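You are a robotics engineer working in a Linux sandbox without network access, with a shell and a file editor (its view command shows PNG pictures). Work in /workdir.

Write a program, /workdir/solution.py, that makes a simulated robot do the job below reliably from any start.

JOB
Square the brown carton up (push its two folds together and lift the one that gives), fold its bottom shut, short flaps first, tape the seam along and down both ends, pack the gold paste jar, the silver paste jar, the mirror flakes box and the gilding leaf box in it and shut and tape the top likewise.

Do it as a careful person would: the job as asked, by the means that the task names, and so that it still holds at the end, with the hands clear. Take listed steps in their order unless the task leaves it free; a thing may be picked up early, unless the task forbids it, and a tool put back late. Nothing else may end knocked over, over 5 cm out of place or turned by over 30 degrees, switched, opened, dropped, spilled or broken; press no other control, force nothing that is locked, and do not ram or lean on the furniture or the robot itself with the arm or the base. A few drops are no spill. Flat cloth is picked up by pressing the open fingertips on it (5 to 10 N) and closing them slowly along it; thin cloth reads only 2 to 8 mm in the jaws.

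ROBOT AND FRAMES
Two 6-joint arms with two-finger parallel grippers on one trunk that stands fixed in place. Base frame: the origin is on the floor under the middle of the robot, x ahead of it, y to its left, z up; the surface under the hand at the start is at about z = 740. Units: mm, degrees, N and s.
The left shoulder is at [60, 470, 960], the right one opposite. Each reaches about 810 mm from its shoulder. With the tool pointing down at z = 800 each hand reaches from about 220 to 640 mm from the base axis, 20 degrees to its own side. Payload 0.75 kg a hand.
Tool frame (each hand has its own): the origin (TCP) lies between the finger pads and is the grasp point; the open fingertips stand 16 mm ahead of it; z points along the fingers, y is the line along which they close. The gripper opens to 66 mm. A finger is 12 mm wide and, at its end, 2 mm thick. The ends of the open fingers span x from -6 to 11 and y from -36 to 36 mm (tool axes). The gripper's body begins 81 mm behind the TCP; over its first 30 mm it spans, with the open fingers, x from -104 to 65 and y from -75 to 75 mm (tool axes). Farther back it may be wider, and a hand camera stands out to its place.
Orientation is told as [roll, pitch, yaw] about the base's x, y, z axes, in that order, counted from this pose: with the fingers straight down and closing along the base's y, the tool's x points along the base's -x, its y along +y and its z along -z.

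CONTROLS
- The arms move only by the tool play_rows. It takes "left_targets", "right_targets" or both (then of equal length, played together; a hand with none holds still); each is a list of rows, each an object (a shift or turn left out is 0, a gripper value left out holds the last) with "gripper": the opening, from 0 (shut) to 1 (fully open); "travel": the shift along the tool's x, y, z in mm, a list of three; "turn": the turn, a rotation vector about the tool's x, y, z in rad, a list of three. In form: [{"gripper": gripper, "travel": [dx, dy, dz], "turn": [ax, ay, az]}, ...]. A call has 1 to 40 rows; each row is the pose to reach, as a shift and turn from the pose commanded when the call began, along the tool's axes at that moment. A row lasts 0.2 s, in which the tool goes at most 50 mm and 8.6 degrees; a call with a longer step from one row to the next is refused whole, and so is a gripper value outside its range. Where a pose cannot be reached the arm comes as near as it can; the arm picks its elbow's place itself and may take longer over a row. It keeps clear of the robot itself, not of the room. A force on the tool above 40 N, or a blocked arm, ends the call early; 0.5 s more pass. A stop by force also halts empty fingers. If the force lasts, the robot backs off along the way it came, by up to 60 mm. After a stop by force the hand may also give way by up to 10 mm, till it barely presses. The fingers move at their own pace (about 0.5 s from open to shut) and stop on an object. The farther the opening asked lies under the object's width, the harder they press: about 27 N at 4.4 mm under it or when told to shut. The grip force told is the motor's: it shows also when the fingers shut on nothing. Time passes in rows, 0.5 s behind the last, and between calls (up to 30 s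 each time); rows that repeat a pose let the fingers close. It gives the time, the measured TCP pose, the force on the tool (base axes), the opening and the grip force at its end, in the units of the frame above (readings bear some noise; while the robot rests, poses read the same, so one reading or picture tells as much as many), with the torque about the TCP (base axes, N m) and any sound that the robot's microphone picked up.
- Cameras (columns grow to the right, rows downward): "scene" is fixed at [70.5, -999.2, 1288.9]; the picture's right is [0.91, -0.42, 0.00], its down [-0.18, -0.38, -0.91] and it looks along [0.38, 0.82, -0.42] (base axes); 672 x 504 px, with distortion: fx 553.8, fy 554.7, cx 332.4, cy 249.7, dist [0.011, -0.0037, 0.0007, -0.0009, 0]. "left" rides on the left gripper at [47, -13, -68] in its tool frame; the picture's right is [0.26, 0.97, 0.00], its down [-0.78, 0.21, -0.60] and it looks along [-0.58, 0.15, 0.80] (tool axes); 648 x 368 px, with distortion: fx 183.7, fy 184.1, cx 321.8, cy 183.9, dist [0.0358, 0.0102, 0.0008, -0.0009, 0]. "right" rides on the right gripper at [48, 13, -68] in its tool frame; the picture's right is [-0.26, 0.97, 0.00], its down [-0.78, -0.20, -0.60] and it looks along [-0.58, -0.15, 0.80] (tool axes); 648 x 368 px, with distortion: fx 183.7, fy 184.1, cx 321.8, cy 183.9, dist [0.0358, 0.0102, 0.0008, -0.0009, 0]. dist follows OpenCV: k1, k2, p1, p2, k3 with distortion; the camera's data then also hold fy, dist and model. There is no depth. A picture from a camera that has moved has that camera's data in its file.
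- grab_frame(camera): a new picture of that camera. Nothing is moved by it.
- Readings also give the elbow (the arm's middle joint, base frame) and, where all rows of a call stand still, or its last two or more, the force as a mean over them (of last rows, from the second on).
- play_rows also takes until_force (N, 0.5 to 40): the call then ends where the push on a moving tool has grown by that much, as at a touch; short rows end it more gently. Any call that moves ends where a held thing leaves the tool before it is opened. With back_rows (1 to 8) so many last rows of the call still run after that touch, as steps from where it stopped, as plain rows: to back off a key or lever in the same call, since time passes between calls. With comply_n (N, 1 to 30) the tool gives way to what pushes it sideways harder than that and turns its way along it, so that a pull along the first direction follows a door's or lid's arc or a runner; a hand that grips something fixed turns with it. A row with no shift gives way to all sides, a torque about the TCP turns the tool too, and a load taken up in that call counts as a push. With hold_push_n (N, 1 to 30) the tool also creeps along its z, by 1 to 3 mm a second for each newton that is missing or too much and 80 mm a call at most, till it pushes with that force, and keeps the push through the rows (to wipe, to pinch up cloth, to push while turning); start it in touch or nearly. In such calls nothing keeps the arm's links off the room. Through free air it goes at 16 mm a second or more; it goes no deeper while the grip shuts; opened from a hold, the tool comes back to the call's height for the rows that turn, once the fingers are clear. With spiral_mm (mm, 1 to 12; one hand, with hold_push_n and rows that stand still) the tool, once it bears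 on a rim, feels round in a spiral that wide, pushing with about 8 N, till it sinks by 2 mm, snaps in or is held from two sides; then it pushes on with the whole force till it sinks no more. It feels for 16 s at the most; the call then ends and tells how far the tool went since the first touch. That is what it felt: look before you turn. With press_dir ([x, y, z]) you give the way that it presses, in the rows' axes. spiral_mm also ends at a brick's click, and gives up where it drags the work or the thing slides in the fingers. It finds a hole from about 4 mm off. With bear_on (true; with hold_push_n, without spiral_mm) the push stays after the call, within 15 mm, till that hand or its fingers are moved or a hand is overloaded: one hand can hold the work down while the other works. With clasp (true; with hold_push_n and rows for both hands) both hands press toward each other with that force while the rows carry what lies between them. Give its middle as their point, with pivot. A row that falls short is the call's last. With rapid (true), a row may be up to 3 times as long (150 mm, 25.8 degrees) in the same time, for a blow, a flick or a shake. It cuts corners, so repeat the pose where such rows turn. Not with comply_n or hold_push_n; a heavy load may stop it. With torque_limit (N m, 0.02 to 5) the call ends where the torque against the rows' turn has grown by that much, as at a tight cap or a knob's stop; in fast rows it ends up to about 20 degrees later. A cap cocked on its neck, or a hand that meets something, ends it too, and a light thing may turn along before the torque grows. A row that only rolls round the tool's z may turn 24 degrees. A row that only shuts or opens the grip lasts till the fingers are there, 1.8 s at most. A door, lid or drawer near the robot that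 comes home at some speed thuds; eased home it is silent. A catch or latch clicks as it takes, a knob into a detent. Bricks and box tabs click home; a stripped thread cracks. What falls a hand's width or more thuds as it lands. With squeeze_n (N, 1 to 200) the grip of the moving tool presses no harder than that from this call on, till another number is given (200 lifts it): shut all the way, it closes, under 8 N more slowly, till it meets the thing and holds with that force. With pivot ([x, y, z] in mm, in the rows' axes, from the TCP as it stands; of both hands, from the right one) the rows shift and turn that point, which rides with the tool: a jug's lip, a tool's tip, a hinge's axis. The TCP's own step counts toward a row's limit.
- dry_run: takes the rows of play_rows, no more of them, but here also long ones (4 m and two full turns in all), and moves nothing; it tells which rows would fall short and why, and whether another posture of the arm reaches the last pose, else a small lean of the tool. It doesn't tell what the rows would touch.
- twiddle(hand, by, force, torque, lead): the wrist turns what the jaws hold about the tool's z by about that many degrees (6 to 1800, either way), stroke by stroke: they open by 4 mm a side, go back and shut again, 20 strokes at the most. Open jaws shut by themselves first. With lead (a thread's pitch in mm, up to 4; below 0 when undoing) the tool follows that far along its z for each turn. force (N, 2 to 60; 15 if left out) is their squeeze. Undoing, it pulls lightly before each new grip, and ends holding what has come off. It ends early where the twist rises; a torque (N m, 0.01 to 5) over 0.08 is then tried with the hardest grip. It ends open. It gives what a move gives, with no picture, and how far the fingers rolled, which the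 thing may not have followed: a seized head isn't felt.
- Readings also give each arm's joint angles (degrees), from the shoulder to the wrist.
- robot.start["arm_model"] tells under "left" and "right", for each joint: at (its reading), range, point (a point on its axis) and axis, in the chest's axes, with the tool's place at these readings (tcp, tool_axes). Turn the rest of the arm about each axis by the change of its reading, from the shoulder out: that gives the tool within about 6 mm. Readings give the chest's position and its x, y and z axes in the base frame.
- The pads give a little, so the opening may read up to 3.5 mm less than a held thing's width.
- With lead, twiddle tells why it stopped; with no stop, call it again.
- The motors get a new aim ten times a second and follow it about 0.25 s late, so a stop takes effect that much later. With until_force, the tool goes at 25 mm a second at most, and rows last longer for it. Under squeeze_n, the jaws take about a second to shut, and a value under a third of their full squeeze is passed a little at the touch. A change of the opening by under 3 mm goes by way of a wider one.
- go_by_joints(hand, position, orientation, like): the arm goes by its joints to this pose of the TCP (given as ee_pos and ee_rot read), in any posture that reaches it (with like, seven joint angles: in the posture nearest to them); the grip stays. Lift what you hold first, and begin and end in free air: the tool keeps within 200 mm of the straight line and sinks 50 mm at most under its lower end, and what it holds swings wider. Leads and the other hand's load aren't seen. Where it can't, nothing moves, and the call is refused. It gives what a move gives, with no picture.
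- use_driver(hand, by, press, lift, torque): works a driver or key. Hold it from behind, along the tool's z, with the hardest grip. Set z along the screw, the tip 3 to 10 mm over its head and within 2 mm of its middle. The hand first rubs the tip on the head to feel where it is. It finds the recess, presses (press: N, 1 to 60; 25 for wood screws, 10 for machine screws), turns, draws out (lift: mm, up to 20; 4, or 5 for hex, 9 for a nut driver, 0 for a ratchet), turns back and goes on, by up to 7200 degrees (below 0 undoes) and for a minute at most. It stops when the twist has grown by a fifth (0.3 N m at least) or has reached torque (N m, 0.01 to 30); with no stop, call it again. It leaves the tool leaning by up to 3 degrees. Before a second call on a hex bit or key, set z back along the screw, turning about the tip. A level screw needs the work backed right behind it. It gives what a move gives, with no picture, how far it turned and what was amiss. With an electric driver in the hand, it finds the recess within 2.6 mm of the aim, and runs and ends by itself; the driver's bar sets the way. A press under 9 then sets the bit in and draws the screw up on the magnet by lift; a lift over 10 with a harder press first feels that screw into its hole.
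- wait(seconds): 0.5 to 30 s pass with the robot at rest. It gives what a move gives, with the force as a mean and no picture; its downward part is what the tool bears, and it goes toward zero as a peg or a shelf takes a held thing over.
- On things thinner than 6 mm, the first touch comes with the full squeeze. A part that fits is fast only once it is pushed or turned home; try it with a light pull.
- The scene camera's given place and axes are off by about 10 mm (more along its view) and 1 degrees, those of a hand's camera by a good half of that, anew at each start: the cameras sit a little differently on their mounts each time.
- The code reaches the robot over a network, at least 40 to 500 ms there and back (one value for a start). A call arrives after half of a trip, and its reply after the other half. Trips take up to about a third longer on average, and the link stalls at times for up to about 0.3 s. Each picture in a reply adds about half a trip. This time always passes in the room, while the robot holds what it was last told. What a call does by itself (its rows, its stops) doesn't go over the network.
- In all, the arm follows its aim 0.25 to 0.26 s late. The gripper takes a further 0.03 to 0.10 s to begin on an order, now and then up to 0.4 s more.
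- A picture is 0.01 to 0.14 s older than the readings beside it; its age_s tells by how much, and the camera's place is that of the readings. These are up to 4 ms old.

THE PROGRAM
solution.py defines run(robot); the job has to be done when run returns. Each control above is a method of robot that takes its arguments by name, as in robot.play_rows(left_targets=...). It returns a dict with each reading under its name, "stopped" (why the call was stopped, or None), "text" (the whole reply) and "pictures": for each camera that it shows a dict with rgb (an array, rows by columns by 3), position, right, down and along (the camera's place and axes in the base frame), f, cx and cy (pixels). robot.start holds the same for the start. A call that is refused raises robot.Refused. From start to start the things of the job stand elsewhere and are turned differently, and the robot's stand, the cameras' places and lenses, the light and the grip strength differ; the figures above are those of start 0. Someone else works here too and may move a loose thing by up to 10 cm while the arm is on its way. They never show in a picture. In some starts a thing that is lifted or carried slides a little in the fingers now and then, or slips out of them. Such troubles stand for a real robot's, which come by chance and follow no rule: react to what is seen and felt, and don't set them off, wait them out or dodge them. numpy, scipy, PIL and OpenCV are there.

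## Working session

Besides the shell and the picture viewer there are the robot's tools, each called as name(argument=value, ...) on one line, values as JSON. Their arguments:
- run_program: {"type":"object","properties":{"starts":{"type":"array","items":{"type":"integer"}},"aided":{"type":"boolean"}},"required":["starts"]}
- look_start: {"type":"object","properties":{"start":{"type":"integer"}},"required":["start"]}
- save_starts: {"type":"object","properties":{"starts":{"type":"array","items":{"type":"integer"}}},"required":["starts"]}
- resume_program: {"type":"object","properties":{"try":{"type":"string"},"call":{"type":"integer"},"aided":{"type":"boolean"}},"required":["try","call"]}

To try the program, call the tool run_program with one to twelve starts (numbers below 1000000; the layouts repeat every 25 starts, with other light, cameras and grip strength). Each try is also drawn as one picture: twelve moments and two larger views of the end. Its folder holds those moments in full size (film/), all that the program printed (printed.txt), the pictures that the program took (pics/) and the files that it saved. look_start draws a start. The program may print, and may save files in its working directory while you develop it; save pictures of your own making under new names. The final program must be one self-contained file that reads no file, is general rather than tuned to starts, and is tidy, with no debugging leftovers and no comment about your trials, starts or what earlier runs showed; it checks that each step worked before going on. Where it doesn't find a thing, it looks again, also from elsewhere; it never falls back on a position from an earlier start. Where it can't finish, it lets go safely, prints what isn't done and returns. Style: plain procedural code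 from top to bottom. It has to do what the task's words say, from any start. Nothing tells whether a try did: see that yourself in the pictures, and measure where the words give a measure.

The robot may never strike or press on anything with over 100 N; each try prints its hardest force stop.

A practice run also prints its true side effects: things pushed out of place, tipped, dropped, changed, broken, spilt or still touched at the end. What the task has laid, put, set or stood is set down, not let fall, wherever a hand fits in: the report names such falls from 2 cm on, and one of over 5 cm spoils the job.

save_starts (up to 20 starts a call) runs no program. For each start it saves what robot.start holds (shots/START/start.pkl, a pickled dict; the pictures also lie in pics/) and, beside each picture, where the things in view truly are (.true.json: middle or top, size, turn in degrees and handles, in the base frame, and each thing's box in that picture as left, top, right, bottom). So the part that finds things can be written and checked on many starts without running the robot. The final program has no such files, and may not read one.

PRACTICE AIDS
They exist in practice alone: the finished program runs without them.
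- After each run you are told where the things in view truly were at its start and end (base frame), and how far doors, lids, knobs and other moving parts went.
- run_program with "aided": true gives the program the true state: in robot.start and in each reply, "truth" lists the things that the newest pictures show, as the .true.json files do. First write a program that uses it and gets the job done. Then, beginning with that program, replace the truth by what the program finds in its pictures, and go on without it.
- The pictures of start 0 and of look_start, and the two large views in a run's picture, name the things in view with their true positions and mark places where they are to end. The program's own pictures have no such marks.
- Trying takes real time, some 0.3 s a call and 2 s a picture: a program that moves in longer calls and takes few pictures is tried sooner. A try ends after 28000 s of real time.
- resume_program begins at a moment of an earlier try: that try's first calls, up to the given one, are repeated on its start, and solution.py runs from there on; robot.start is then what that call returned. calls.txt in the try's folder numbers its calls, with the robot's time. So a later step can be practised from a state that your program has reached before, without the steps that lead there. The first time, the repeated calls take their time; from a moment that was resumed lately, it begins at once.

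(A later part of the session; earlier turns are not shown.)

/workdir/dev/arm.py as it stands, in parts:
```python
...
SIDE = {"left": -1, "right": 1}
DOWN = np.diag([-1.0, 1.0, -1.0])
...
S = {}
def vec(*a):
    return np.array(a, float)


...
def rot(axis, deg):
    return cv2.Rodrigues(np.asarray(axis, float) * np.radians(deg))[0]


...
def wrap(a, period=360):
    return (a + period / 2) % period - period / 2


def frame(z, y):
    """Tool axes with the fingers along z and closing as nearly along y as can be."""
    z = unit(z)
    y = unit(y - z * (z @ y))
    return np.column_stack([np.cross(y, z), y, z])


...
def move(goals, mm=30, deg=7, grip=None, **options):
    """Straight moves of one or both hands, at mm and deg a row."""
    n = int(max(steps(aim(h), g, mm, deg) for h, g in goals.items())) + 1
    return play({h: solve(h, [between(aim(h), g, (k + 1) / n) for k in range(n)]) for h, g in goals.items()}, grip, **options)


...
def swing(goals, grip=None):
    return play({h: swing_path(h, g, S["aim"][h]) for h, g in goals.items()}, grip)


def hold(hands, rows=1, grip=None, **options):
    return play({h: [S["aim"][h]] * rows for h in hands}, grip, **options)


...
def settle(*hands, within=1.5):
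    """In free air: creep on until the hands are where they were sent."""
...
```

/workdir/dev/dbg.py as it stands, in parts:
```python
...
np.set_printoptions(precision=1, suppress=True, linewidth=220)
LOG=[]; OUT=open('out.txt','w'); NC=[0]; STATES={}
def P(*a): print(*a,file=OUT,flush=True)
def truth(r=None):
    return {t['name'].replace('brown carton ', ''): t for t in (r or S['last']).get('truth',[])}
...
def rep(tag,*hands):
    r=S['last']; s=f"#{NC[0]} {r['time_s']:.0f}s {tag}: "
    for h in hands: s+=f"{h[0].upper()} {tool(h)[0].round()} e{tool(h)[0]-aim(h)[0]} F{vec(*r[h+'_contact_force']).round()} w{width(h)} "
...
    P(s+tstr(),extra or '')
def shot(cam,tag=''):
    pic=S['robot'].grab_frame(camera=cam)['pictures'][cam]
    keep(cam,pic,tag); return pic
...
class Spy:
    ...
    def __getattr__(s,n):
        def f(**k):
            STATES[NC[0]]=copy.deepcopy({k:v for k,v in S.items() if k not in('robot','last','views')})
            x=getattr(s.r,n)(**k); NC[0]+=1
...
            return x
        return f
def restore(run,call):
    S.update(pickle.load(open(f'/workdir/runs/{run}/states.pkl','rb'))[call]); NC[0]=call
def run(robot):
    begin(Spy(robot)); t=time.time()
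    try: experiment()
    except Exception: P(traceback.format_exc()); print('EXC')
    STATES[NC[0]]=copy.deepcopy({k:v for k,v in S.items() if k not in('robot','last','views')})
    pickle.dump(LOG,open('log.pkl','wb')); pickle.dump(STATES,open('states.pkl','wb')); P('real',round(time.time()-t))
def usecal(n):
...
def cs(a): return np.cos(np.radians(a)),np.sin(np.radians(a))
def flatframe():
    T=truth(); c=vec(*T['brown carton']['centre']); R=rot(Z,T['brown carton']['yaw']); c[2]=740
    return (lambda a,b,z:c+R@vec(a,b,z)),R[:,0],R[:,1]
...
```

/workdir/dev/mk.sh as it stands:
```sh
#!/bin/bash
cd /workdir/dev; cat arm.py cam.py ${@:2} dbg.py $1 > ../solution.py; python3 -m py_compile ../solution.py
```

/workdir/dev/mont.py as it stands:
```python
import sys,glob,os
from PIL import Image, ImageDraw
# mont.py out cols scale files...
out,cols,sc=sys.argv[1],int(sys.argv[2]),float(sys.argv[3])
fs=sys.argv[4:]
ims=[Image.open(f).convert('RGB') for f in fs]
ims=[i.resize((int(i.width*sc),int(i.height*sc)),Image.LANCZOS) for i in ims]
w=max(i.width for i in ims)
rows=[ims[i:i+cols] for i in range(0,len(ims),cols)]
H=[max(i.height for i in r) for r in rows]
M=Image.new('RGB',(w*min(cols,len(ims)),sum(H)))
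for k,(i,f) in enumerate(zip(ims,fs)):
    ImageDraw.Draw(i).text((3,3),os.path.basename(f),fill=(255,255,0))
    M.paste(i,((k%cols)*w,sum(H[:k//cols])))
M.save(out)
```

View /workdir/v/a.png

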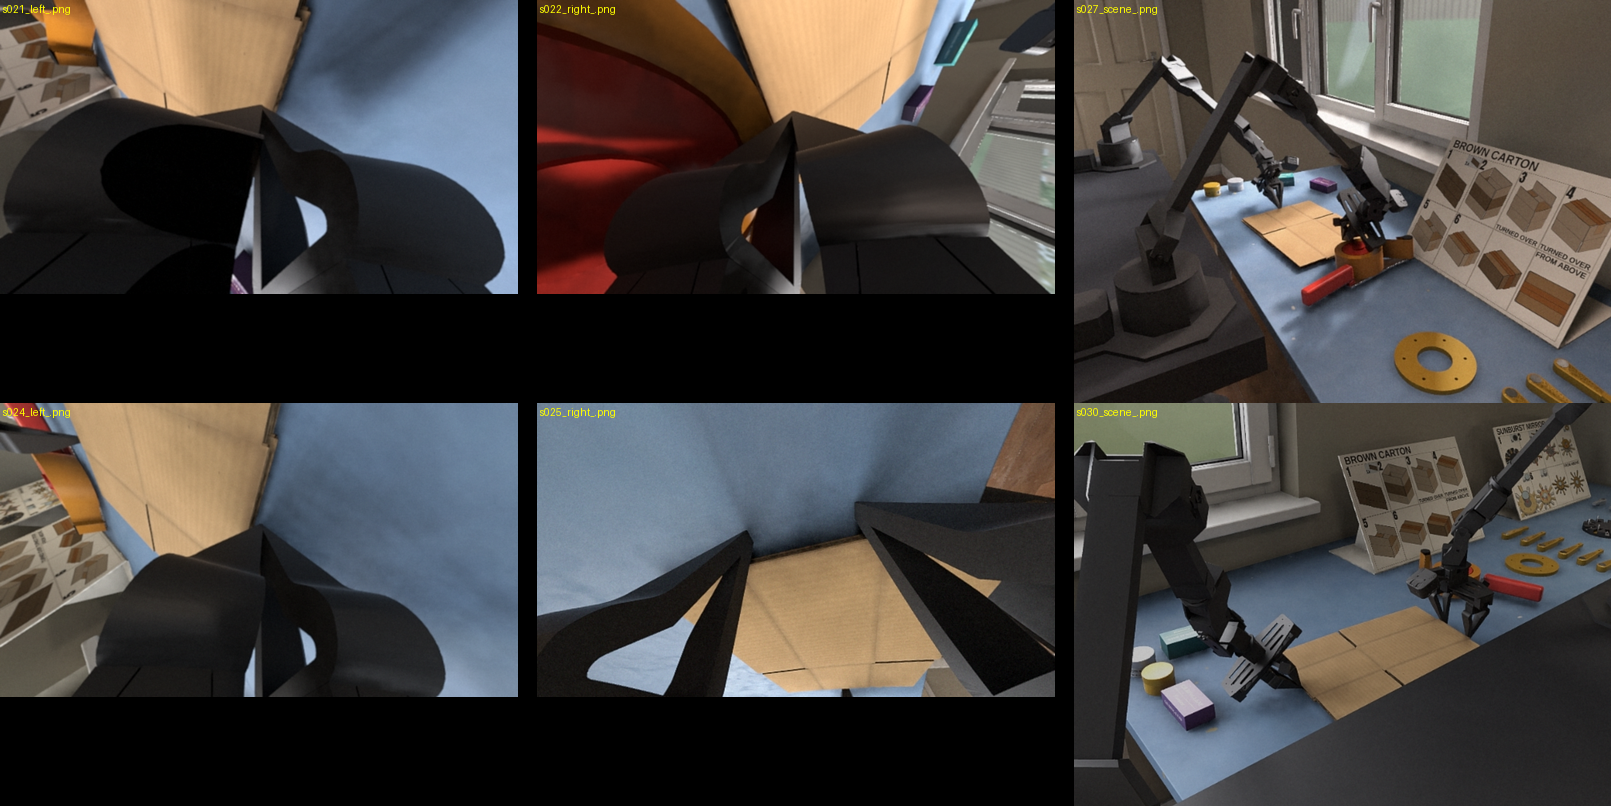

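```bash
cd /workdir; python3 - <<'EOF'
s=open('dev/dbg.py').read()
s=s.replace("            return x\n","            if 'time_s' in x: READS[NC[0]]={k:v for k,v in x.items() if k not in('text','pictures')}\n            return x\n").replace("STATES={}","STATES={}; READS={}").replace("P('real'","pickle.dump(READS,open('reads.pkl','wb')); P('real'")
s+='''
def drag(h,to,yaw):
    W,u,v=flatframe(); d=wrap(yaw-truth()['brown carton']['yaw']); R=rot(Z,40*SIDE[h]-d/2)@DOWN
    swing({h:(W(60,0,90),R)},{h:1}); move({h:(W(60,0,20),R)},mm=12); rep('press',h)
    move({h:(vec(*to,760),rot(Z,d)@R)},mm=10,deg=4); rep('dragged',h); move({h:(vec(*to,850),rot(Z,d)@R)})
'''
open('dev/dbg.py','w').write(s)
EOF
cat > dev/e6.py <<'EOF'
def experiment():
    restore('007_start7',16)
    drag('right',(450,-70),-45)
    W,u,v=flatframe()
    c,s=cs(50); RL=frame(u*c-Z*s,v)
    c,s=cs(30); RR=frame(v*c-Z*s,-Z)
    tipR=lambda b,z,a=65:(W(a,b,z)-RR@vec(2.5,35,16),RR)
    swing({'left':(W(-100,0,80),RL),'right':tipR(-135,70)},{'left':1,'right':1})
    move({'left':(W(-98,0,22),RL),'right':tipR(-135,5)},mm=10); settle('right'); rep('down','left','right'); P(S['last']['right_joint angles']); shot('scene')
    for b in (-120,-112,-104,-95,-80,-65,-50):
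        move({'right':tipR(b,5)},mm=3); rep(f'in{b}','right')
        if b in(-112,-65): shot('right')
    shot('scene')
    for z in (15,30): move({'right':tipR(-50,z)},mm=3); rep(f'up{z}','right')
    move({'right':tipR(-140,20)},mm=8); rep('out','right'); hold(['right'],20); rep('later'); shot('scene')
EOF
dev/mk.sh e6.py; head -18 runs/007_start7/calls.txt | tail -4
```

```text
15 21.5 s play_rows
16 23.1 s play_rows
17 26.7 s play_rows
18 28.5 s play_rows
```

resume_program(try="007_start7", call=16, aided=true)

```text
start 7: the program ran to its end; ended at 64 s after 23 calls; force stops 0; side effects: kit carton left is still touched; picture: runs/008_start7/film.png
truly, at the start (base frame, mm): brown carton middle [355.0, -29.0, 742.0], turned -97.0 degrees; gold paste jar middle [338.0, 167.0, 758.0], turned 19.0 degrees; brown carton inside top [315.0, -24.0, 813.0], turned -97.0 degrees; silver paste jar middle [446.0, 137.0, 758.0], turned -123.0 degrees; mirror flakes box middle [610.0, 169.0, 757.0], turned 85.0 degrees; gilding leaf box middle [431.0, 245.0, 754.0], turned -179.0 degrees; brown carton left wall middle [358.0, 1.0, 748.0], turned to 2.0 degrees (shut 90.0, open 0.0); brown carton left bottom flap middle [281.0, 10.0, 748.0], turned to 0.0 degrees (shut 90.0, open 0.0); brown carton front bottom flap middle [274.0, -19.0, 742.0], turned to 0.0 degrees (shut 90.0, open 0.0); brown carton left top flap middle [435.0, -8.0, 748.0], turned to 0.0 degrees (shut 90.0, open 0.0); brown carton front top flap middle [435.0, -38.0, 742.0], turned to 0.0 degrees (shut 90.0, open 0.0); brown carton back wall middle [338.0, -167.0, 751.0], turned to 178.0 degrees (shut 90.0, open 0.0); brown carton back bottom flap middle [257.0,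 -158.0, 751.0], turned to 0.0 degrees (shut 90.0, open 0.0); brown carton back top flap middle [419.0, -177.0, 751.0], turned to 0.0 degrees (shut 90.0, open 0.0)
truly, at the end (base frame, mm): brown carton middle [490.0, 14.0, 742.0], turned -65.0 degrees; gold paste jar middle [519.0, 256.0, 758.0], turned 19.0 degrees; brown carton inside top [454.0, -3.0, 813.0], turned -65.0 degrees; silver paste jar middle [589.0, 261.0, 758.0], turned -123.0 degrees; mirror flakes box middle [610.0, 169.0, 757.0], turned 85.0 degrees; gilding leaf box middle [431.0, 245.0, 754.0], turned -179.0 degrees; brown carton left bottom flap middle [407.0, 8.0, 748.0], turned to 0.3 degrees (shut 90.0, open 0.0); brown carton left wall middle [477.0, 41.0, 748.0], turned to 2.0 degrees (shut 90.0, open 0.0); brown carton front bottom flap middle [416.0, -21.0, 742.0], turned to 0.0 degrees (shut 90.0, open 0.0); brown carton back bottom flap middle [475.0, -148.0, 751.0], turned to -1.0 degrees (shut 90.0, open 0.0); brown carton left top flap middle [547.0, 73.0, 748.0], turned to 0.0 degrees (shut 90.0, open 0.0); brown carton front top flap middle [564.0, 48.0, 742.0], turned to 0.1 degrees (shut 90.0, open 0.0); brown carton right bottom flap middle [491.0, -173.0, 744.0], turned to -0.0 degrees (shut 90.0, open 0.0); brown carton back wall middle [549.0, -113.0, 751.0], turned to 178.0 degrees (shut 90.0, open 0.0); brown carton back top flap middle [623.0, -79.0, 751.0], turned to 0.0 degrees (shut 90.0, open 0.0); red tape gun middle [428.0, -451.0, 769.0], turned 19.0 degrees
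truly, parts that move: brown carton left wall turns from 90 (shut) to 0 (open) degrees: 2 at the start, 2 to 5.4 on the way, 2 at the end; brown carton left bottom flap turns from 90 (shut) to 0 (open) degrees: 0 at the start, 0 to 0.3 on the way, 0.3 at the end; brown carton front bottom flap turns from 90 (shut) to 0 (open) degrees: 0 at the start, 0 to 0.1 on the way, 0 at the end; brown carton left top flap turns from 90 (shut) to 0 (open) degrees: 0 at the start, 0 to 0 on the way, 0 at the end; brown carton front top flap turns from 90 (shut) to 0 (open) degrees: 0 at the start, 0 to 0.1 on the way, 0.1 at the end; brown carton back wall turns from 90 (shut) to 0 (open) degrees: 178 at the start, 174.6 to 178 on the way, 178 at the end; brown carton back bottom flap turns from 90 (shut) to 0 (open) degrees: 0 at the start, -2.7 to 0 on the way, -1 at the end; brown carton back top flap turns from 90 (shut) to 0 (open) degrees: 0 at the start, 0 to 0 on the way, 0 at the end
```

```bash
cd /workdir/runs; ls; cat 008*/out.txt; python3 ../dev/mont.py ../v/a.png 3 0.8 008_start*/s0*.png; head -20 008*/calls.txt | tail -6
```

```text
003_start1
004_start10
004_start19
004_start7
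005_start19
005_start7
006_start7
007_start19
007_start7
008_start7
#18 30s press: R [349. -86. 769.] e[1.5 3.  9.3] F[ 0.  0. 14.] w65.9 ton[355, -29, 742] y-97 t0 wall 2 B:l0,f0,b0 T:l0,f0,b0  
#19 33s dragged: R [451. -67. 769.] e[1.2 2.9 9.2] F[-12. -11.   4.] w65.9 ton[431, -11, 742] y-66 t0 wall 2 B:l0,f0,b0 T:l0,f0,b0  
#23 42s down: L [392.  76. 765.] e[ 1.6 -1.6  3.1] F[-4.  3.  4.] w65.9 R [ 336. -122.  784.] e[0.4 1.  0.8] F[-4. -4.  5.] w65.9 ton[430, -12, 742] y-66 t0 wall 2 B:l0,f0,b0 T:l0,f0,b0  
[67.2, 35.7, 0.0, 128.0, -131.0, 50.5, 74.1]
#25 44s in-120: R [ 349. -115.  784.] e[0.1 0.9 1.1] F[-3. -5.  4.] w65.9 ton[430, -12, 742] y-66 t0 wall 2 B:l0,f0,b0 T:l0,f0,b0  
#26 45s in-112: R [ 358. -113.  783.] e[ 1.3 -0.1  0.1] F[-4. -6.  4.] w65.9 ton[432, -12, 742] y-66 t0 wall 2 B:l0,f0,b0 T:l0,f0,b0  
#28 47s in-104: R [ 365. -110.  784.] e[0.9 0.  0.5] F[-4. -6.  4.] w65.9 ton[439, -8, 742] y-66 t0 wall 2 B:l0,r-0,f0,b-0 T:l0,f0,b0  
#29 48s in-95: R [ 373. -106.  784.] e[ 0.7 -0.   0.7] F[-3. -4.  4.] w65.9 ton[447, -5, 742] y-66 t0 wall 2 B:l0,r-0,f0,b-0 T:l0,f0,b0  
#30 50s in-80: R [ 386. -101.  783.] e[ 0.7 -0.5  0.1] F[-4. -4.  3.] w65.9 ton[460, 1, 742] y-66 t0 wall 2 B:l0,r-0,f0,b-0 T:l0,f0,b0  
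#31 51s in-65: R [400. -94. 784.] e[0.3 0.5 0.5] F[-4. -5.  3.] w65.9 ton[474, 7, 742] y-66 t0 wall 2 B:l0,r-0,f0,b-0 T:l0,f0,b0  
#33 53s in-50: R [414. -87. 783.] e[ 1.   0.5 -0.3] F[-3. -5.  3.] w65.9 ton[488, 14, 742] y-66 t0 wall 2 B:l0,r-0,f0,b-0 T:l0,f0,b0  
#35 55s up15: R [415. -89. 792.] e[ 1.5 -0.9 -1. ] F[ 4.  6. -7.] w65.9 ton[489, 14, 742] y-66 t0 wall 5 B:l0,r-0,f0,b-2 T:l0,f0,b0  
#36 56s up30: R [414. -88. 806.] e[ 1.2 -0.1 -2.3] F[ 3.  6. -8.] w65.9 ton[489, 14, 749] y-65 t4 wall 5 B:l0,r-0,f0,b-3 T:l0,f0,b0  
#37 59s out: R [ 332. -124.  799.] e[1.6 0.7 1.1] F[ 2.  6. -7.] w65.9 ton[490, 14, 742] y-65 t0 wall 2 B:l0,r-0,f0,b-1 T:l0,f0,b0  
#38 64s later: ton[490, 14, 742] y-65 t0 wall 2 B:l0,r-0,f0,b-1 T:l0,f0,b0  
real 35
15 21.5 s play_rows
16 23.1 s play_rows
17 27.9 s play_rows
18 29.7 s play_rows
19 33.1 s play_rows
20 34.5 s play_rows
```

View /workdir/v/a.png

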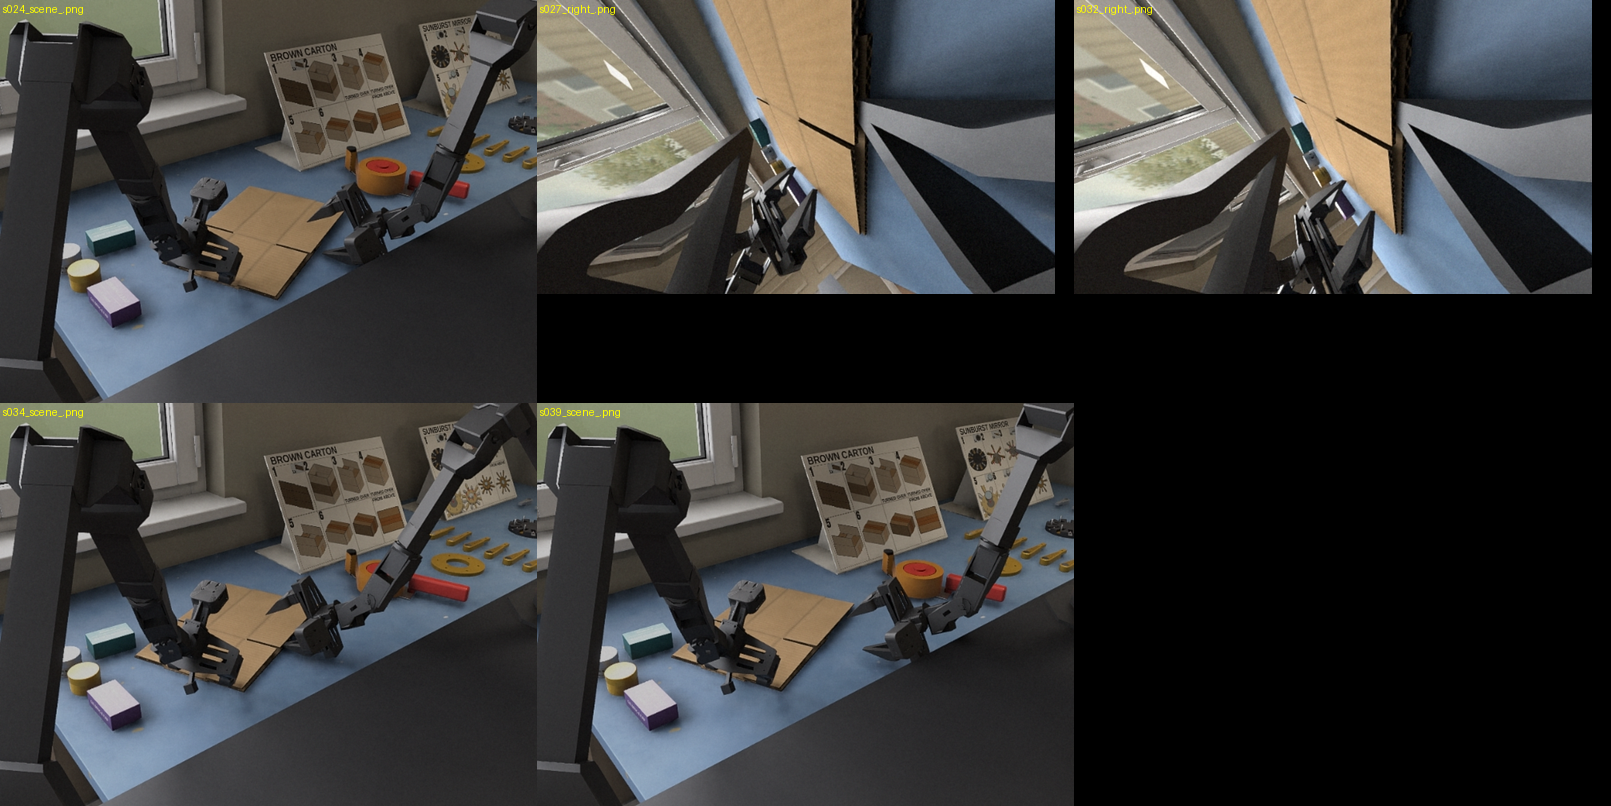

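```bash
cd /workdir; ls; ls dev runs; nproc; free -g
```

```text
__pycache__
dev
pics
runs
shots
solution.py
start0
v
dev:
a1.py
a2.py
a3.py
a4.py
a5.py
a6.py
a7.py
a8.py
arm.py
cam.py
dbg.py
e1.py
e2.py
e3.py
e4.py
e5.py
e6.py
lib0.py
mk.sh
mont.py
off.py
vis0.py

runs:
003_start1
004_start10
004_start19
004_start7
005_start19
005_start7
006_start7
007_start19
007_start7
008_start7
2
               total        used        free      shared  buff/cache   available
Mem:               3           0           3           0           0           3
Swap:              0           0           0
```

```bash
cd /workdir; cat dev/arm.py; cat dev/cam.py; cat dev/dbg.py; cat dev/mk.sh; cat dev/e6.py
```

```text
import cv2
import numpy as np
from scipy.ndimage import map_coordinates
from scipy.optimize import least_squares
from scipy.spatial.transform import Rotation as Rot

X, Y, Z = np.eye(3)
TABLE = 740.0
SIDE = {"left": -1, "right": 1}
DOWN = np.diag([-1.0, 1.0, -1.0])
FLANGE = np.array([[0, 0, 1.0], [0, 1, 0], [-1, 0, 0]])
HAND = 199.744
Q_MIN = np.array([-175, -104, 2, -175, -105, -175.0])
Q_MAX = np.array([175, 70, 178, 175, 126, 175.0])
# The servos' droop in degrees per N m of weight, and the dead band of their friction.
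DROOP = np.array([0, 0.185, 0.12, 0.6, 0.25, 0])
STICK = np.array([0.13, 0.55, 0.42, 0.1, 0.2, 0.15])
STICK_LOAD = np.array([0, 0.08, 0, 0, 0, 0])

S = {}


def vec(*a):
    return np.array(a, float)


def unit(v):
    return np.asarray(v, float) / np.linalg.norm(v)


def rot(axis, deg):
    return cv2.Rodrigues(np.asarray(axis, float) * np.radians(deg))[0]


def turn_of(R):
    return Rot.from_matrix(R).as_rotvec(degrees=True)


def wrap(a, period=360):
    return (a + period / 2) % period - period / 2


def frame(z, y):
    """Tool axes with the fingers along z and closing as nearly along y as can be."""
    z = unit(z)
    y = unit(y - z * (z @ y))
    return np.column_stack([np.cross(y, z), y, z])


def compose(a, b):
    return a[0] + a[1] @ b[0], a[1] @ b[1]


def inverse(a):
    return -a[1].T @ a[0], a[1].T


def nudge(a, x):
    return a[0] + x[:3], rot(x[3:6], 1) @ a[1]


def between(a, b, t):
    return a[0] + (b[0] - a[0]) * t, a[1] @ rot(turn_of(a[1].T @ b[1]), t)


def shoulder(hand):
    return vec(60, -470 * SIDE[hand], 960)


def chain(hand, q):
    """Tool pose, elbow, wrist and joint axes at the joint angles q."""
    s = SIDE[hand]
    R = rot(Z, s * q[0]) @ rot(Y, q[1])
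    elbow = shoulder(hand) + R @ vec(59.55, 0, 300)
    R = R @ rot(Y, q[2] - 90)
    wrist = elbow + 300 * R[:, 0]
    axes = [s * Z, R[:, 1], R[:, 1], s * R[:, 0]]
    R = R @ rot(X, s * q[3]) @ rot(Y, q[4])
    axes += [R[:, 1], s * R[:, 0]]
    R = R @ rot(X, s * q[5])
    return (wrist + HAND * R[:, 0], R @ FLANGE), elbow, wrist, np.array(axes)


def fk(hand, q):
    return chain(hand, q)[0]


def weight_torque(hand, q):
    (p, R), elbow, wrist, axes = chain(hand, q)
    base = shoulder(hand)
    kg, at = S["load"][hand]
    parts = [(0.79, base + 0.74 * (elbow - base), 2), (0.74, elbow + 0.57 * (wrist - elbow), 3),
             (0.81, p + R @ vec(-20, 0, -110), 6), (kg, p + R @ at, 6)]
    joints = np.array([base, base, elbow, wrist, wrist, wrist])
    torque = np.zeros(6)
    for mass, c, n in parts:
        arm = c - joints[:n]
        torque[:n] += mass * 9.81e-3 * (arm[:, 0] * axes[:n, 1] - arm[:, 1] * axes[:n, 0])
    return torque


def ik(hand, pose, near=None):
    """Joint angles for a tool pose (elbow up), or None where it is out of reach."""
    s = SIDE[hand]
    w = pose[0] - HAND * pose[1][:, 2] - shoulder(hand)
    d, upper = np.linalg.norm(w), np.hypot(59.55, 300)
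    if not 20 < d < upper + 300:
        return None
    waist, rise = np.degrees([np.arctan2(w[1], w[0]), np.arcsin(w[2] / d)])
    q1 = 90 - rise - np.degrees(np.arccos((upper**2 + d * d - 300**2) / (2 * upper * d)) + np.arctan2(59.55, 300))
    dip = np.degrees(np.arccos((300**2 + d * d - upper**2) / (600 * d))) - rise
    M = (rot(Z, waist) @ rot(Y, dip)).T @ pose[1] @ FLANGE.T
    a, b, c = np.degrees([np.arctan2(M[1, 0], -M[2, 0]), np.arccos(np.clip(M[0, 0], -1, 1)), np.arctan2(M[0, 1], M[0, 2])])
    ways = [vec(s * waist, q1, dip - q1 + 90, wrap(s * a + f), k * b, wrap(s * c + f)) for f, k in ((0, 1), (180, -1))]
    return ways[0] if near is None else min(ways, key=lambda q: np.abs(q - near).sum())


def read_pose(hand):
    r = S["last"]
    return vec(*r[hand + "_ee_pos"]), Rot.from_euler("xyz", r[hand + "_ee_rot"], degrees=True).as_matrix() @ DOWN


def read_joints(hand):
    told = np.delete(vec(*S["last"][hand + "_joint angles"]), 2)
    fine = ik(hand, read_pose(hand), told)
    return fine if fine is not None and np.abs(fine - told).max() < 0.5 else told


def true_joints(hand):
    return read_joints(hand) + S["offset"][hand]


def pose_at(hand, q):
    return compose(S["base"][hand], fk(hand, q))


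def joints_for(hand, pose, near=None):
    return ik(hand, compose(inverse(S["base"][hand]), pose), near)


def tool(hand):
    return pose_at(hand, true_joints(hand))


def aim(hand):
    return pose_at(hand, S["aim"][hand])


def width(hand):
    return S["last"][hand + "_gripper_width"]


def resync(hand, droop=0.0):
    q = read_joints(hand)
    S["sent"][hand] = fk(hand, q - droop * DROOP * weight_torque(hand, q))
    S["aim"][hand] = true_joints(hand)
    S["lean"][hand] = np.zeros(6)
    S["trim"][hand] = np.zeros(6)


def begin(robot):
    S.update(robot=robot, last=robot.start, sent={}, aim={}, lean={}, trim={}, grip={h: 1.0 for h in SIDE},
             offset={h: np.zeros(6) for h in SIDE}, mount={h: np.zeros(6) for h in ("left", "right", "scene")},
             load={h: (0.0, np.zeros(3)) for h in SIDE}, base={h: (np.zeros(3), np.eye(3)) for h in SIDE})
    for hand in SIDE:
        resync(hand, 0.45)


def command(hand, q):
    """The pose to ask for so that the soft, sticky joints come to rest at q."""
    S["lean"][hand] = np.clip(S["lean"][hand] + (q - S["aim"][hand]) / 0.12, -1, 1)
    S["aim"][hand] = q
    torque = weight_torque(hand, q)
    ahead = S["lean"][hand] * (STICK + STICK_LOAD * np.abs(torque))
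    return fk(hand, q - S["offset"][hand] - DROOP * torque + ahead + S["trim"][hand])


def steps(a, b, mm, deg):
    return max(np.linalg.norm(b[0] - a[0]) / mm, np.linalg.norm(turn_of(a[1].T @ b[1])) / deg)


def play(paths, grip=None, **options):
    """Play joint paths, one row for each entry. Tells whether they ran to their end."""
    S["grip"].update(grip or {})
    count = max(map(len, paths.values()))
    asked = {h: [S["sent"][h]] for h in paths}
    for k in range(count):
        new = {h: command(h, path[min(k, len(path) - 1)]) for h, path in paths.items()}
        n = int(max(steps(asked[h][-1], new[h], 49, 8.4) for h in paths)) + 1
        for h in paths:
            asked[h] += [between(asked[h][-1], new[h], (i + 1) / n) for i in range(n)]
    for first in range(1, len(asked[h]), 40):
        rows = {}
        for h in paths:
            moves = [compose(inverse(S["sent"][h]), p) for p in asked[h][first:first + 40]]
            rows[h + "_targets"] = [{"gripper": S["grip"][h], "travel": p.tolist(), "turn": np.radians(turn_of(R)).tolist()}
                                    for p, R in moves]
        S["last"] = S["robot"].play_rows(**rows, **options)
        for h in paths:
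            S["sent"][h] = asked[h][first:first + 40][-1]
        if S["last"]["stopped"]:
            for h in paths:
                resync(h)
            return False
    return True


class Trouble(Exception):
    pass


def solve(hand, poses, q=None):
    q = S["aim"][hand] if q is None else q
    path = []
    for pose in poses:
        q = joints_for(hand, pose, q)
        if q is None or (q < Q_MIN + 2).any() or (q > Q_MAX - 2).any():
            raise Trouble(f"the {hand} hand can't reach {np.round(pose[0])} {q}")
        path.append(q)
    return path


def move(goals, mm=30, deg=7, grip=None, **options):
    """Straight moves of one or both hands, at mm and deg a row."""
    n = int(max(steps(aim(h), g, mm, deg) for h, g in goals.items())) + 1
    return play({h: solve(h, [between(aim(h), g, (k + 1) / n) for k in range(n)]) for h, g in goals.items()}, grip, **options)


def swing_path(hand, goal, q0):
    """Joint path through free air: the wrist turns by its joints while the fingertips keep to a line."""
    q1, p0 = joints_for(hand, goal), pose_at(hand, q0)[0]
    if q1 is None:
        raise Trouble(f"the {hand} hand can't reach {np.round(goal[0])}")
    n = int(max(np.abs(q1 - q0).max() / 7.5, np.linalg.norm(goal[0] - p0) / 42)) + 1
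    path = []
    for t in np.arange(1, n + 1) / n:
        q = q0 + (q1 - q0) * t
        low = p0[2] + (goal[0][2] - p0[2]) * t - pose_at(hand, q)[0][2]
        reach = np.linalg.norm((fk(hand, q)[0] - shoulder(hand))[:2])
        q[1] -= np.degrees(max(low, 0) / reach)
        path.append(q)
    return path


def swing(goals, grip=None):
    return play({h: swing_path(h, g, S["aim"][h]) for h, g in goals.items()}, grip)


def hold(hands, rows=1, grip=None, **options):
    return play({h: [S["aim"][h]] * rows for h in hands}, grip, **options)


def jaws(hand, opening, **options):
    hold([hand], 2, {hand: opening}, **options)
    return width(hand)


def settle(*hands, within=1.5):
    """In free air: creep on until the hands are where they were sent."""
    for _ in range(3):
        off = [h for h in hands if np.linalg.norm(tool(h)[0] - aim(h)[0]) > within]
        if not off:
            return
        for h in off:
            miss = S["aim"][h] - true_joints(h)
            stuck = miss * S["lean"][h] > 0
            S["trim"][h] = np.clip(np.where(stuck, S["trim"][h] + 0.8 * miss, 0.5 * S["trim"][h] + 0.3 * miss), -1.5, 1.5)
            S["lean"][h] = np.where(np.abs(miss) > 0.08, np.sign(miss), S["lean"][h])
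        hold(off)


def told_camera(pic):
    U, _, V = np.linalg.svd(np.column_stack([pic["right"], pic["down"], pic["along"]]))
    return vec(*pic["position"]), U @ V


def view_of(name, pic):
    view = dict(pic, name=name, seat=told_camera(pic))
    if name in SIDE:
        view.update(q=read_joints(name), seat=compose(inverse(read_pose(name)), view["seat"]), width=width(name))
    return view


def camera(view):
    name = view["name"]
    seat = nudge(view["seat"], S["mount"][name])
    return compose(pose_at(name, view["q"] + S["offset"][name]), seat) if name in SIDE else seat


def project(view, points, cam=None):
    p, R = cam or camera(view)
    c = (np.asarray(points, float) - p) @ R
    x, y = np.moveaxis(c[..., :2] / np.maximum(c[..., 2:], 1e-3), -1, 0)
    k1, k2, p1, p2 = view["dist"][:4]
    r = np.minimum(x * x + y * y, 9)
    x, y = np.clip(x, -9, 9), np.clip(y, -9, 9)
    d = 1 + k1 * r + k2 * r * r
    return np.stack([view["f"] * (x * d + 2 * p1 * x * y + p2 * (r + 2 * x * x)) + view["cx"],
                     view["fy"] * (y * d + p1 * (r + 2 * y * y) + 2 * p2 * x * y) + view["cy"]], -1)


def rays(view, pixels):
    K = np.array([[view["f"], 0, view["cx"]], [0, view["fy"], view["cy"]], [0, 0, 1]])
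    xy = cv2.undistortPointsIter(np.asarray(pixels, float).reshape(-1, 1, 2), K, vec(*view["dist"]), None, None, (3, 30, 1e-5))
    return np.c_[xy[:, 0], np.ones(len(xy))] @ camera(view)[1].T


def on_level(view, pixels, z):
    d, p = rays(view, pixels), camera(view)[0]
    return p + d * ((z - p[2]) / d[:, 2:])


def sample(image, pixels):
    return map_coordinates(image, [pixels[..., 1], pixels[..., 0]], order=1, mode="nearest")


def in_picture(view, pixels, margin=3):
    return ((pixels > margin) & (pixels < vec(*view["rgb"].shape[1::-1]) - 1 - margin)).all(-1)
import pickle, time, sys, traceback, copy
np.set_printoptions(precision=1, suppress=True, linewidth=220)
LOG=[]; OUT=open('out.txt','w'); NC=[0]; STATES={}; READS={}
def P(*a): print(*a,file=OUT,flush=True)
def truth(r=None):
    return {t['name'].replace('brown carton ', ''): t for t in (r or S['last']).get('truth',[])}
def tstr():
    T=truth(); s=''
    for n in ['brown carton']+['red tape gun']*(S['load']['right'][0]>0):
        if n in T: s+=f"{n[-3:]}{[int(x) for x in T[n]['centre']]} y{T[n]['yaw']:.0f} t{T[n]['tilt']} "
    if 'left wall' in T: s+=f"wall {T['left wall']['now']:.0f} "
    elif 'right wall' in T: s+=f"wall {T['right wall']['now']:.0f} "
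    elif 'back wall' in T: s+=f"wall {180-T['back wall']['now']:.0f} "
    for e in('bottom','top'):
        s+=e[0].upper()+':'+','.join(f"{w[0]}{T[f'{w} {e} flap']['now']:.0f}" for w in('left','right','front','back') if f'{w} {e} flap' in T)+' '
    return s
def rep(tag,*hands):
    r=S['last']; s=f"#{NC[0]} {r['time_s']:.0f}s {tag}: "
    for h in hands: s+=f"{h[0].upper()} {tool(h)[0].round()} e{tool(h)[0]-aim(h)[0]} F{vec(*r[h+'_contact_force']).round()} w{width(h)} "
    extra={k:v for k,v in r.items() if k not in('text','time_s','truth','pictures','arm_model') and not k.startswith(('left_','right_','chest')) and 'joints allow' not in k and 'stop' not in k and v}
    P(s+tstr(),extra or '')
def shot(cam,tag=''):
    pic=S['robot'].grab_frame(camera=cam)['pictures'][cam]
    keep(cam,pic,tag); return pic
def keep(cam,pic,tag=''):
    LOG.append(dict(tag=tag,cam=cam,pic=pic,r={k:v for k,v in S['last'].items() if k not in('text','pictures')},n=NC[0],S=copy.deepcopy({k:v for k,v in S.items() if k in('offset','mount','load','grip','base')})))
    cv2.imwrite(f's{NC[0]:03d}_{cam}_{tag}.png',pic['rgb'][...,::-1])
class Spy:
    def __init__(s,r): s.r=r; s.start=r.start; s.Refused=r.Refused
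    def __getattr__(s,n):
        def f(**k):
            STATES[NC[0]]=copy.deepcopy({k:v for k,v in S.items() if k not in('robot','last','views')})
            x=getattr(s.r,n)(**k); NC[0]+=1
            if x.get('stopped'): P(f'#{NC[0]} STOPPED',x['stopped'][:110])
            if 'time_s' in x: READS[NC[0]]={k:v for k,v in x.items() if k not in('text','pictures')}
            return x
        return f
def restore(run,call):
    S.update(pickle.load(open(f'/workdir/runs/{run}/states.pkl','rb'))[call]); NC[0]=call
def run(robot):
    begin(Spy(robot)); t=time.time()
    try: experiment()
    except Exception: P(traceback.format_exc()); print('EXC')
    STATES[NC[0]]=copy.deepcopy({k:v for k,v in S.items() if k not in('robot','last','views')})
    pickle.dump(LOG,open('log.pkl','wb')); pickle.dump(STATES,open('states.pkl','wb')); pickle.dump(READS,open('reads.pkl','wb')); P('real',round(time.time()-t))
def usecal(n):
    c=pickle.load(open('/workdir/v/cals.pkl','rb'))
    for h in SIDE: S['offset'][h],S['mount'][h],S['base'][h]=c[n,h]; resync(h,.45)

def cs(a): return np.cos(np.radians(a)),np.sin(np.radians(a))
def flatframe():
    T=truth(); c=vec(*T['brown carton']['centre']); R=rot(Z,T['brown carton']['yaw']); c[2]=740
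    return (lambda a,b,z:c+R@vec(a,b,z)),R[:,0],R[:,1]
def shift_item(n,to,h='left'):
    t=truth()[n]; p=vec(*t['centre']); p[2]=764; R=rot(Z,wrap(t['yaw']+40,180)-40 if 'box' in n else -30)@DOWN; to=vec(*to,764)
    swing({h:(p+70*Z,R)},{h:1}); move({h:(p,R)},mm=20); jaws(h,0); move({h:(p+70*Z,R)}); move({h:(to+70*Z,R)}); move({h:(to,R)},mm=20); jaws(h,1); move({h:(to+90*Z,R)})

def drag(h,to,yaw):
    W,u,v=flatframe(); d=wrap(yaw-truth()['brown carton']['yaw']); R=rot(Z,40*SIDE[h]-d/2)@DOWN
    swing({h:(W(60,0,90),R)},{h:1}); move({h:(W(60,0,20),R)},mm=12); rep('press',h)
    move({h:(vec(*to,760),rot(Z,d)@R)},mm=10,deg=4); rep('dragged',h); move({h:(vec(*to,850),rot(Z,d)@R)})
#!/bin/bash
cd /workdir/dev; cat arm.py cam.py ${@:2} dbg.py $1 > ../solution.py; python3 -m py_compile ../solution.py
def experiment():
    restore('007_start7',16)
    drag('right',(450,-70),-45)
    W,u,v=flatframe()
    c,s=cs(50); RL=frame(u*c-Z*s,v)
    c,s=cs(30); RR=frame(v*c-Z*s,-Z)
    tipR=lambda b,z,a=65:(W(a,b,z)-RR@vec(2.5,35,16),RR)
    swing({'left':(W(-100,0,80),RL),'right':tipR(-135,70)},{'left':1,'right':1})
    move({'left':(W(-98,0,22),RL),'right':tipR(-135,5)},mm=10); settle('right'); rep('down','left','right'); P(S['last']['right_joint angles']); shot('scene')
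    for b in (-120,-112,-104,-95,-80,-65,-50):
        move({'right':tipR(b,5)},mm=3); rep(f'in{b}','right')
        if b in(-112,-65): shot('right')
    shot('scene')
    for z in (15,30): move({'right':tipR(-50,z)},mm=3); rep(f'up{z}','right')
    move({'right':tipR(-140,20)},mm=8); rep('out','right'); hold(['right'],20); rep('later'); shot('scene')
```

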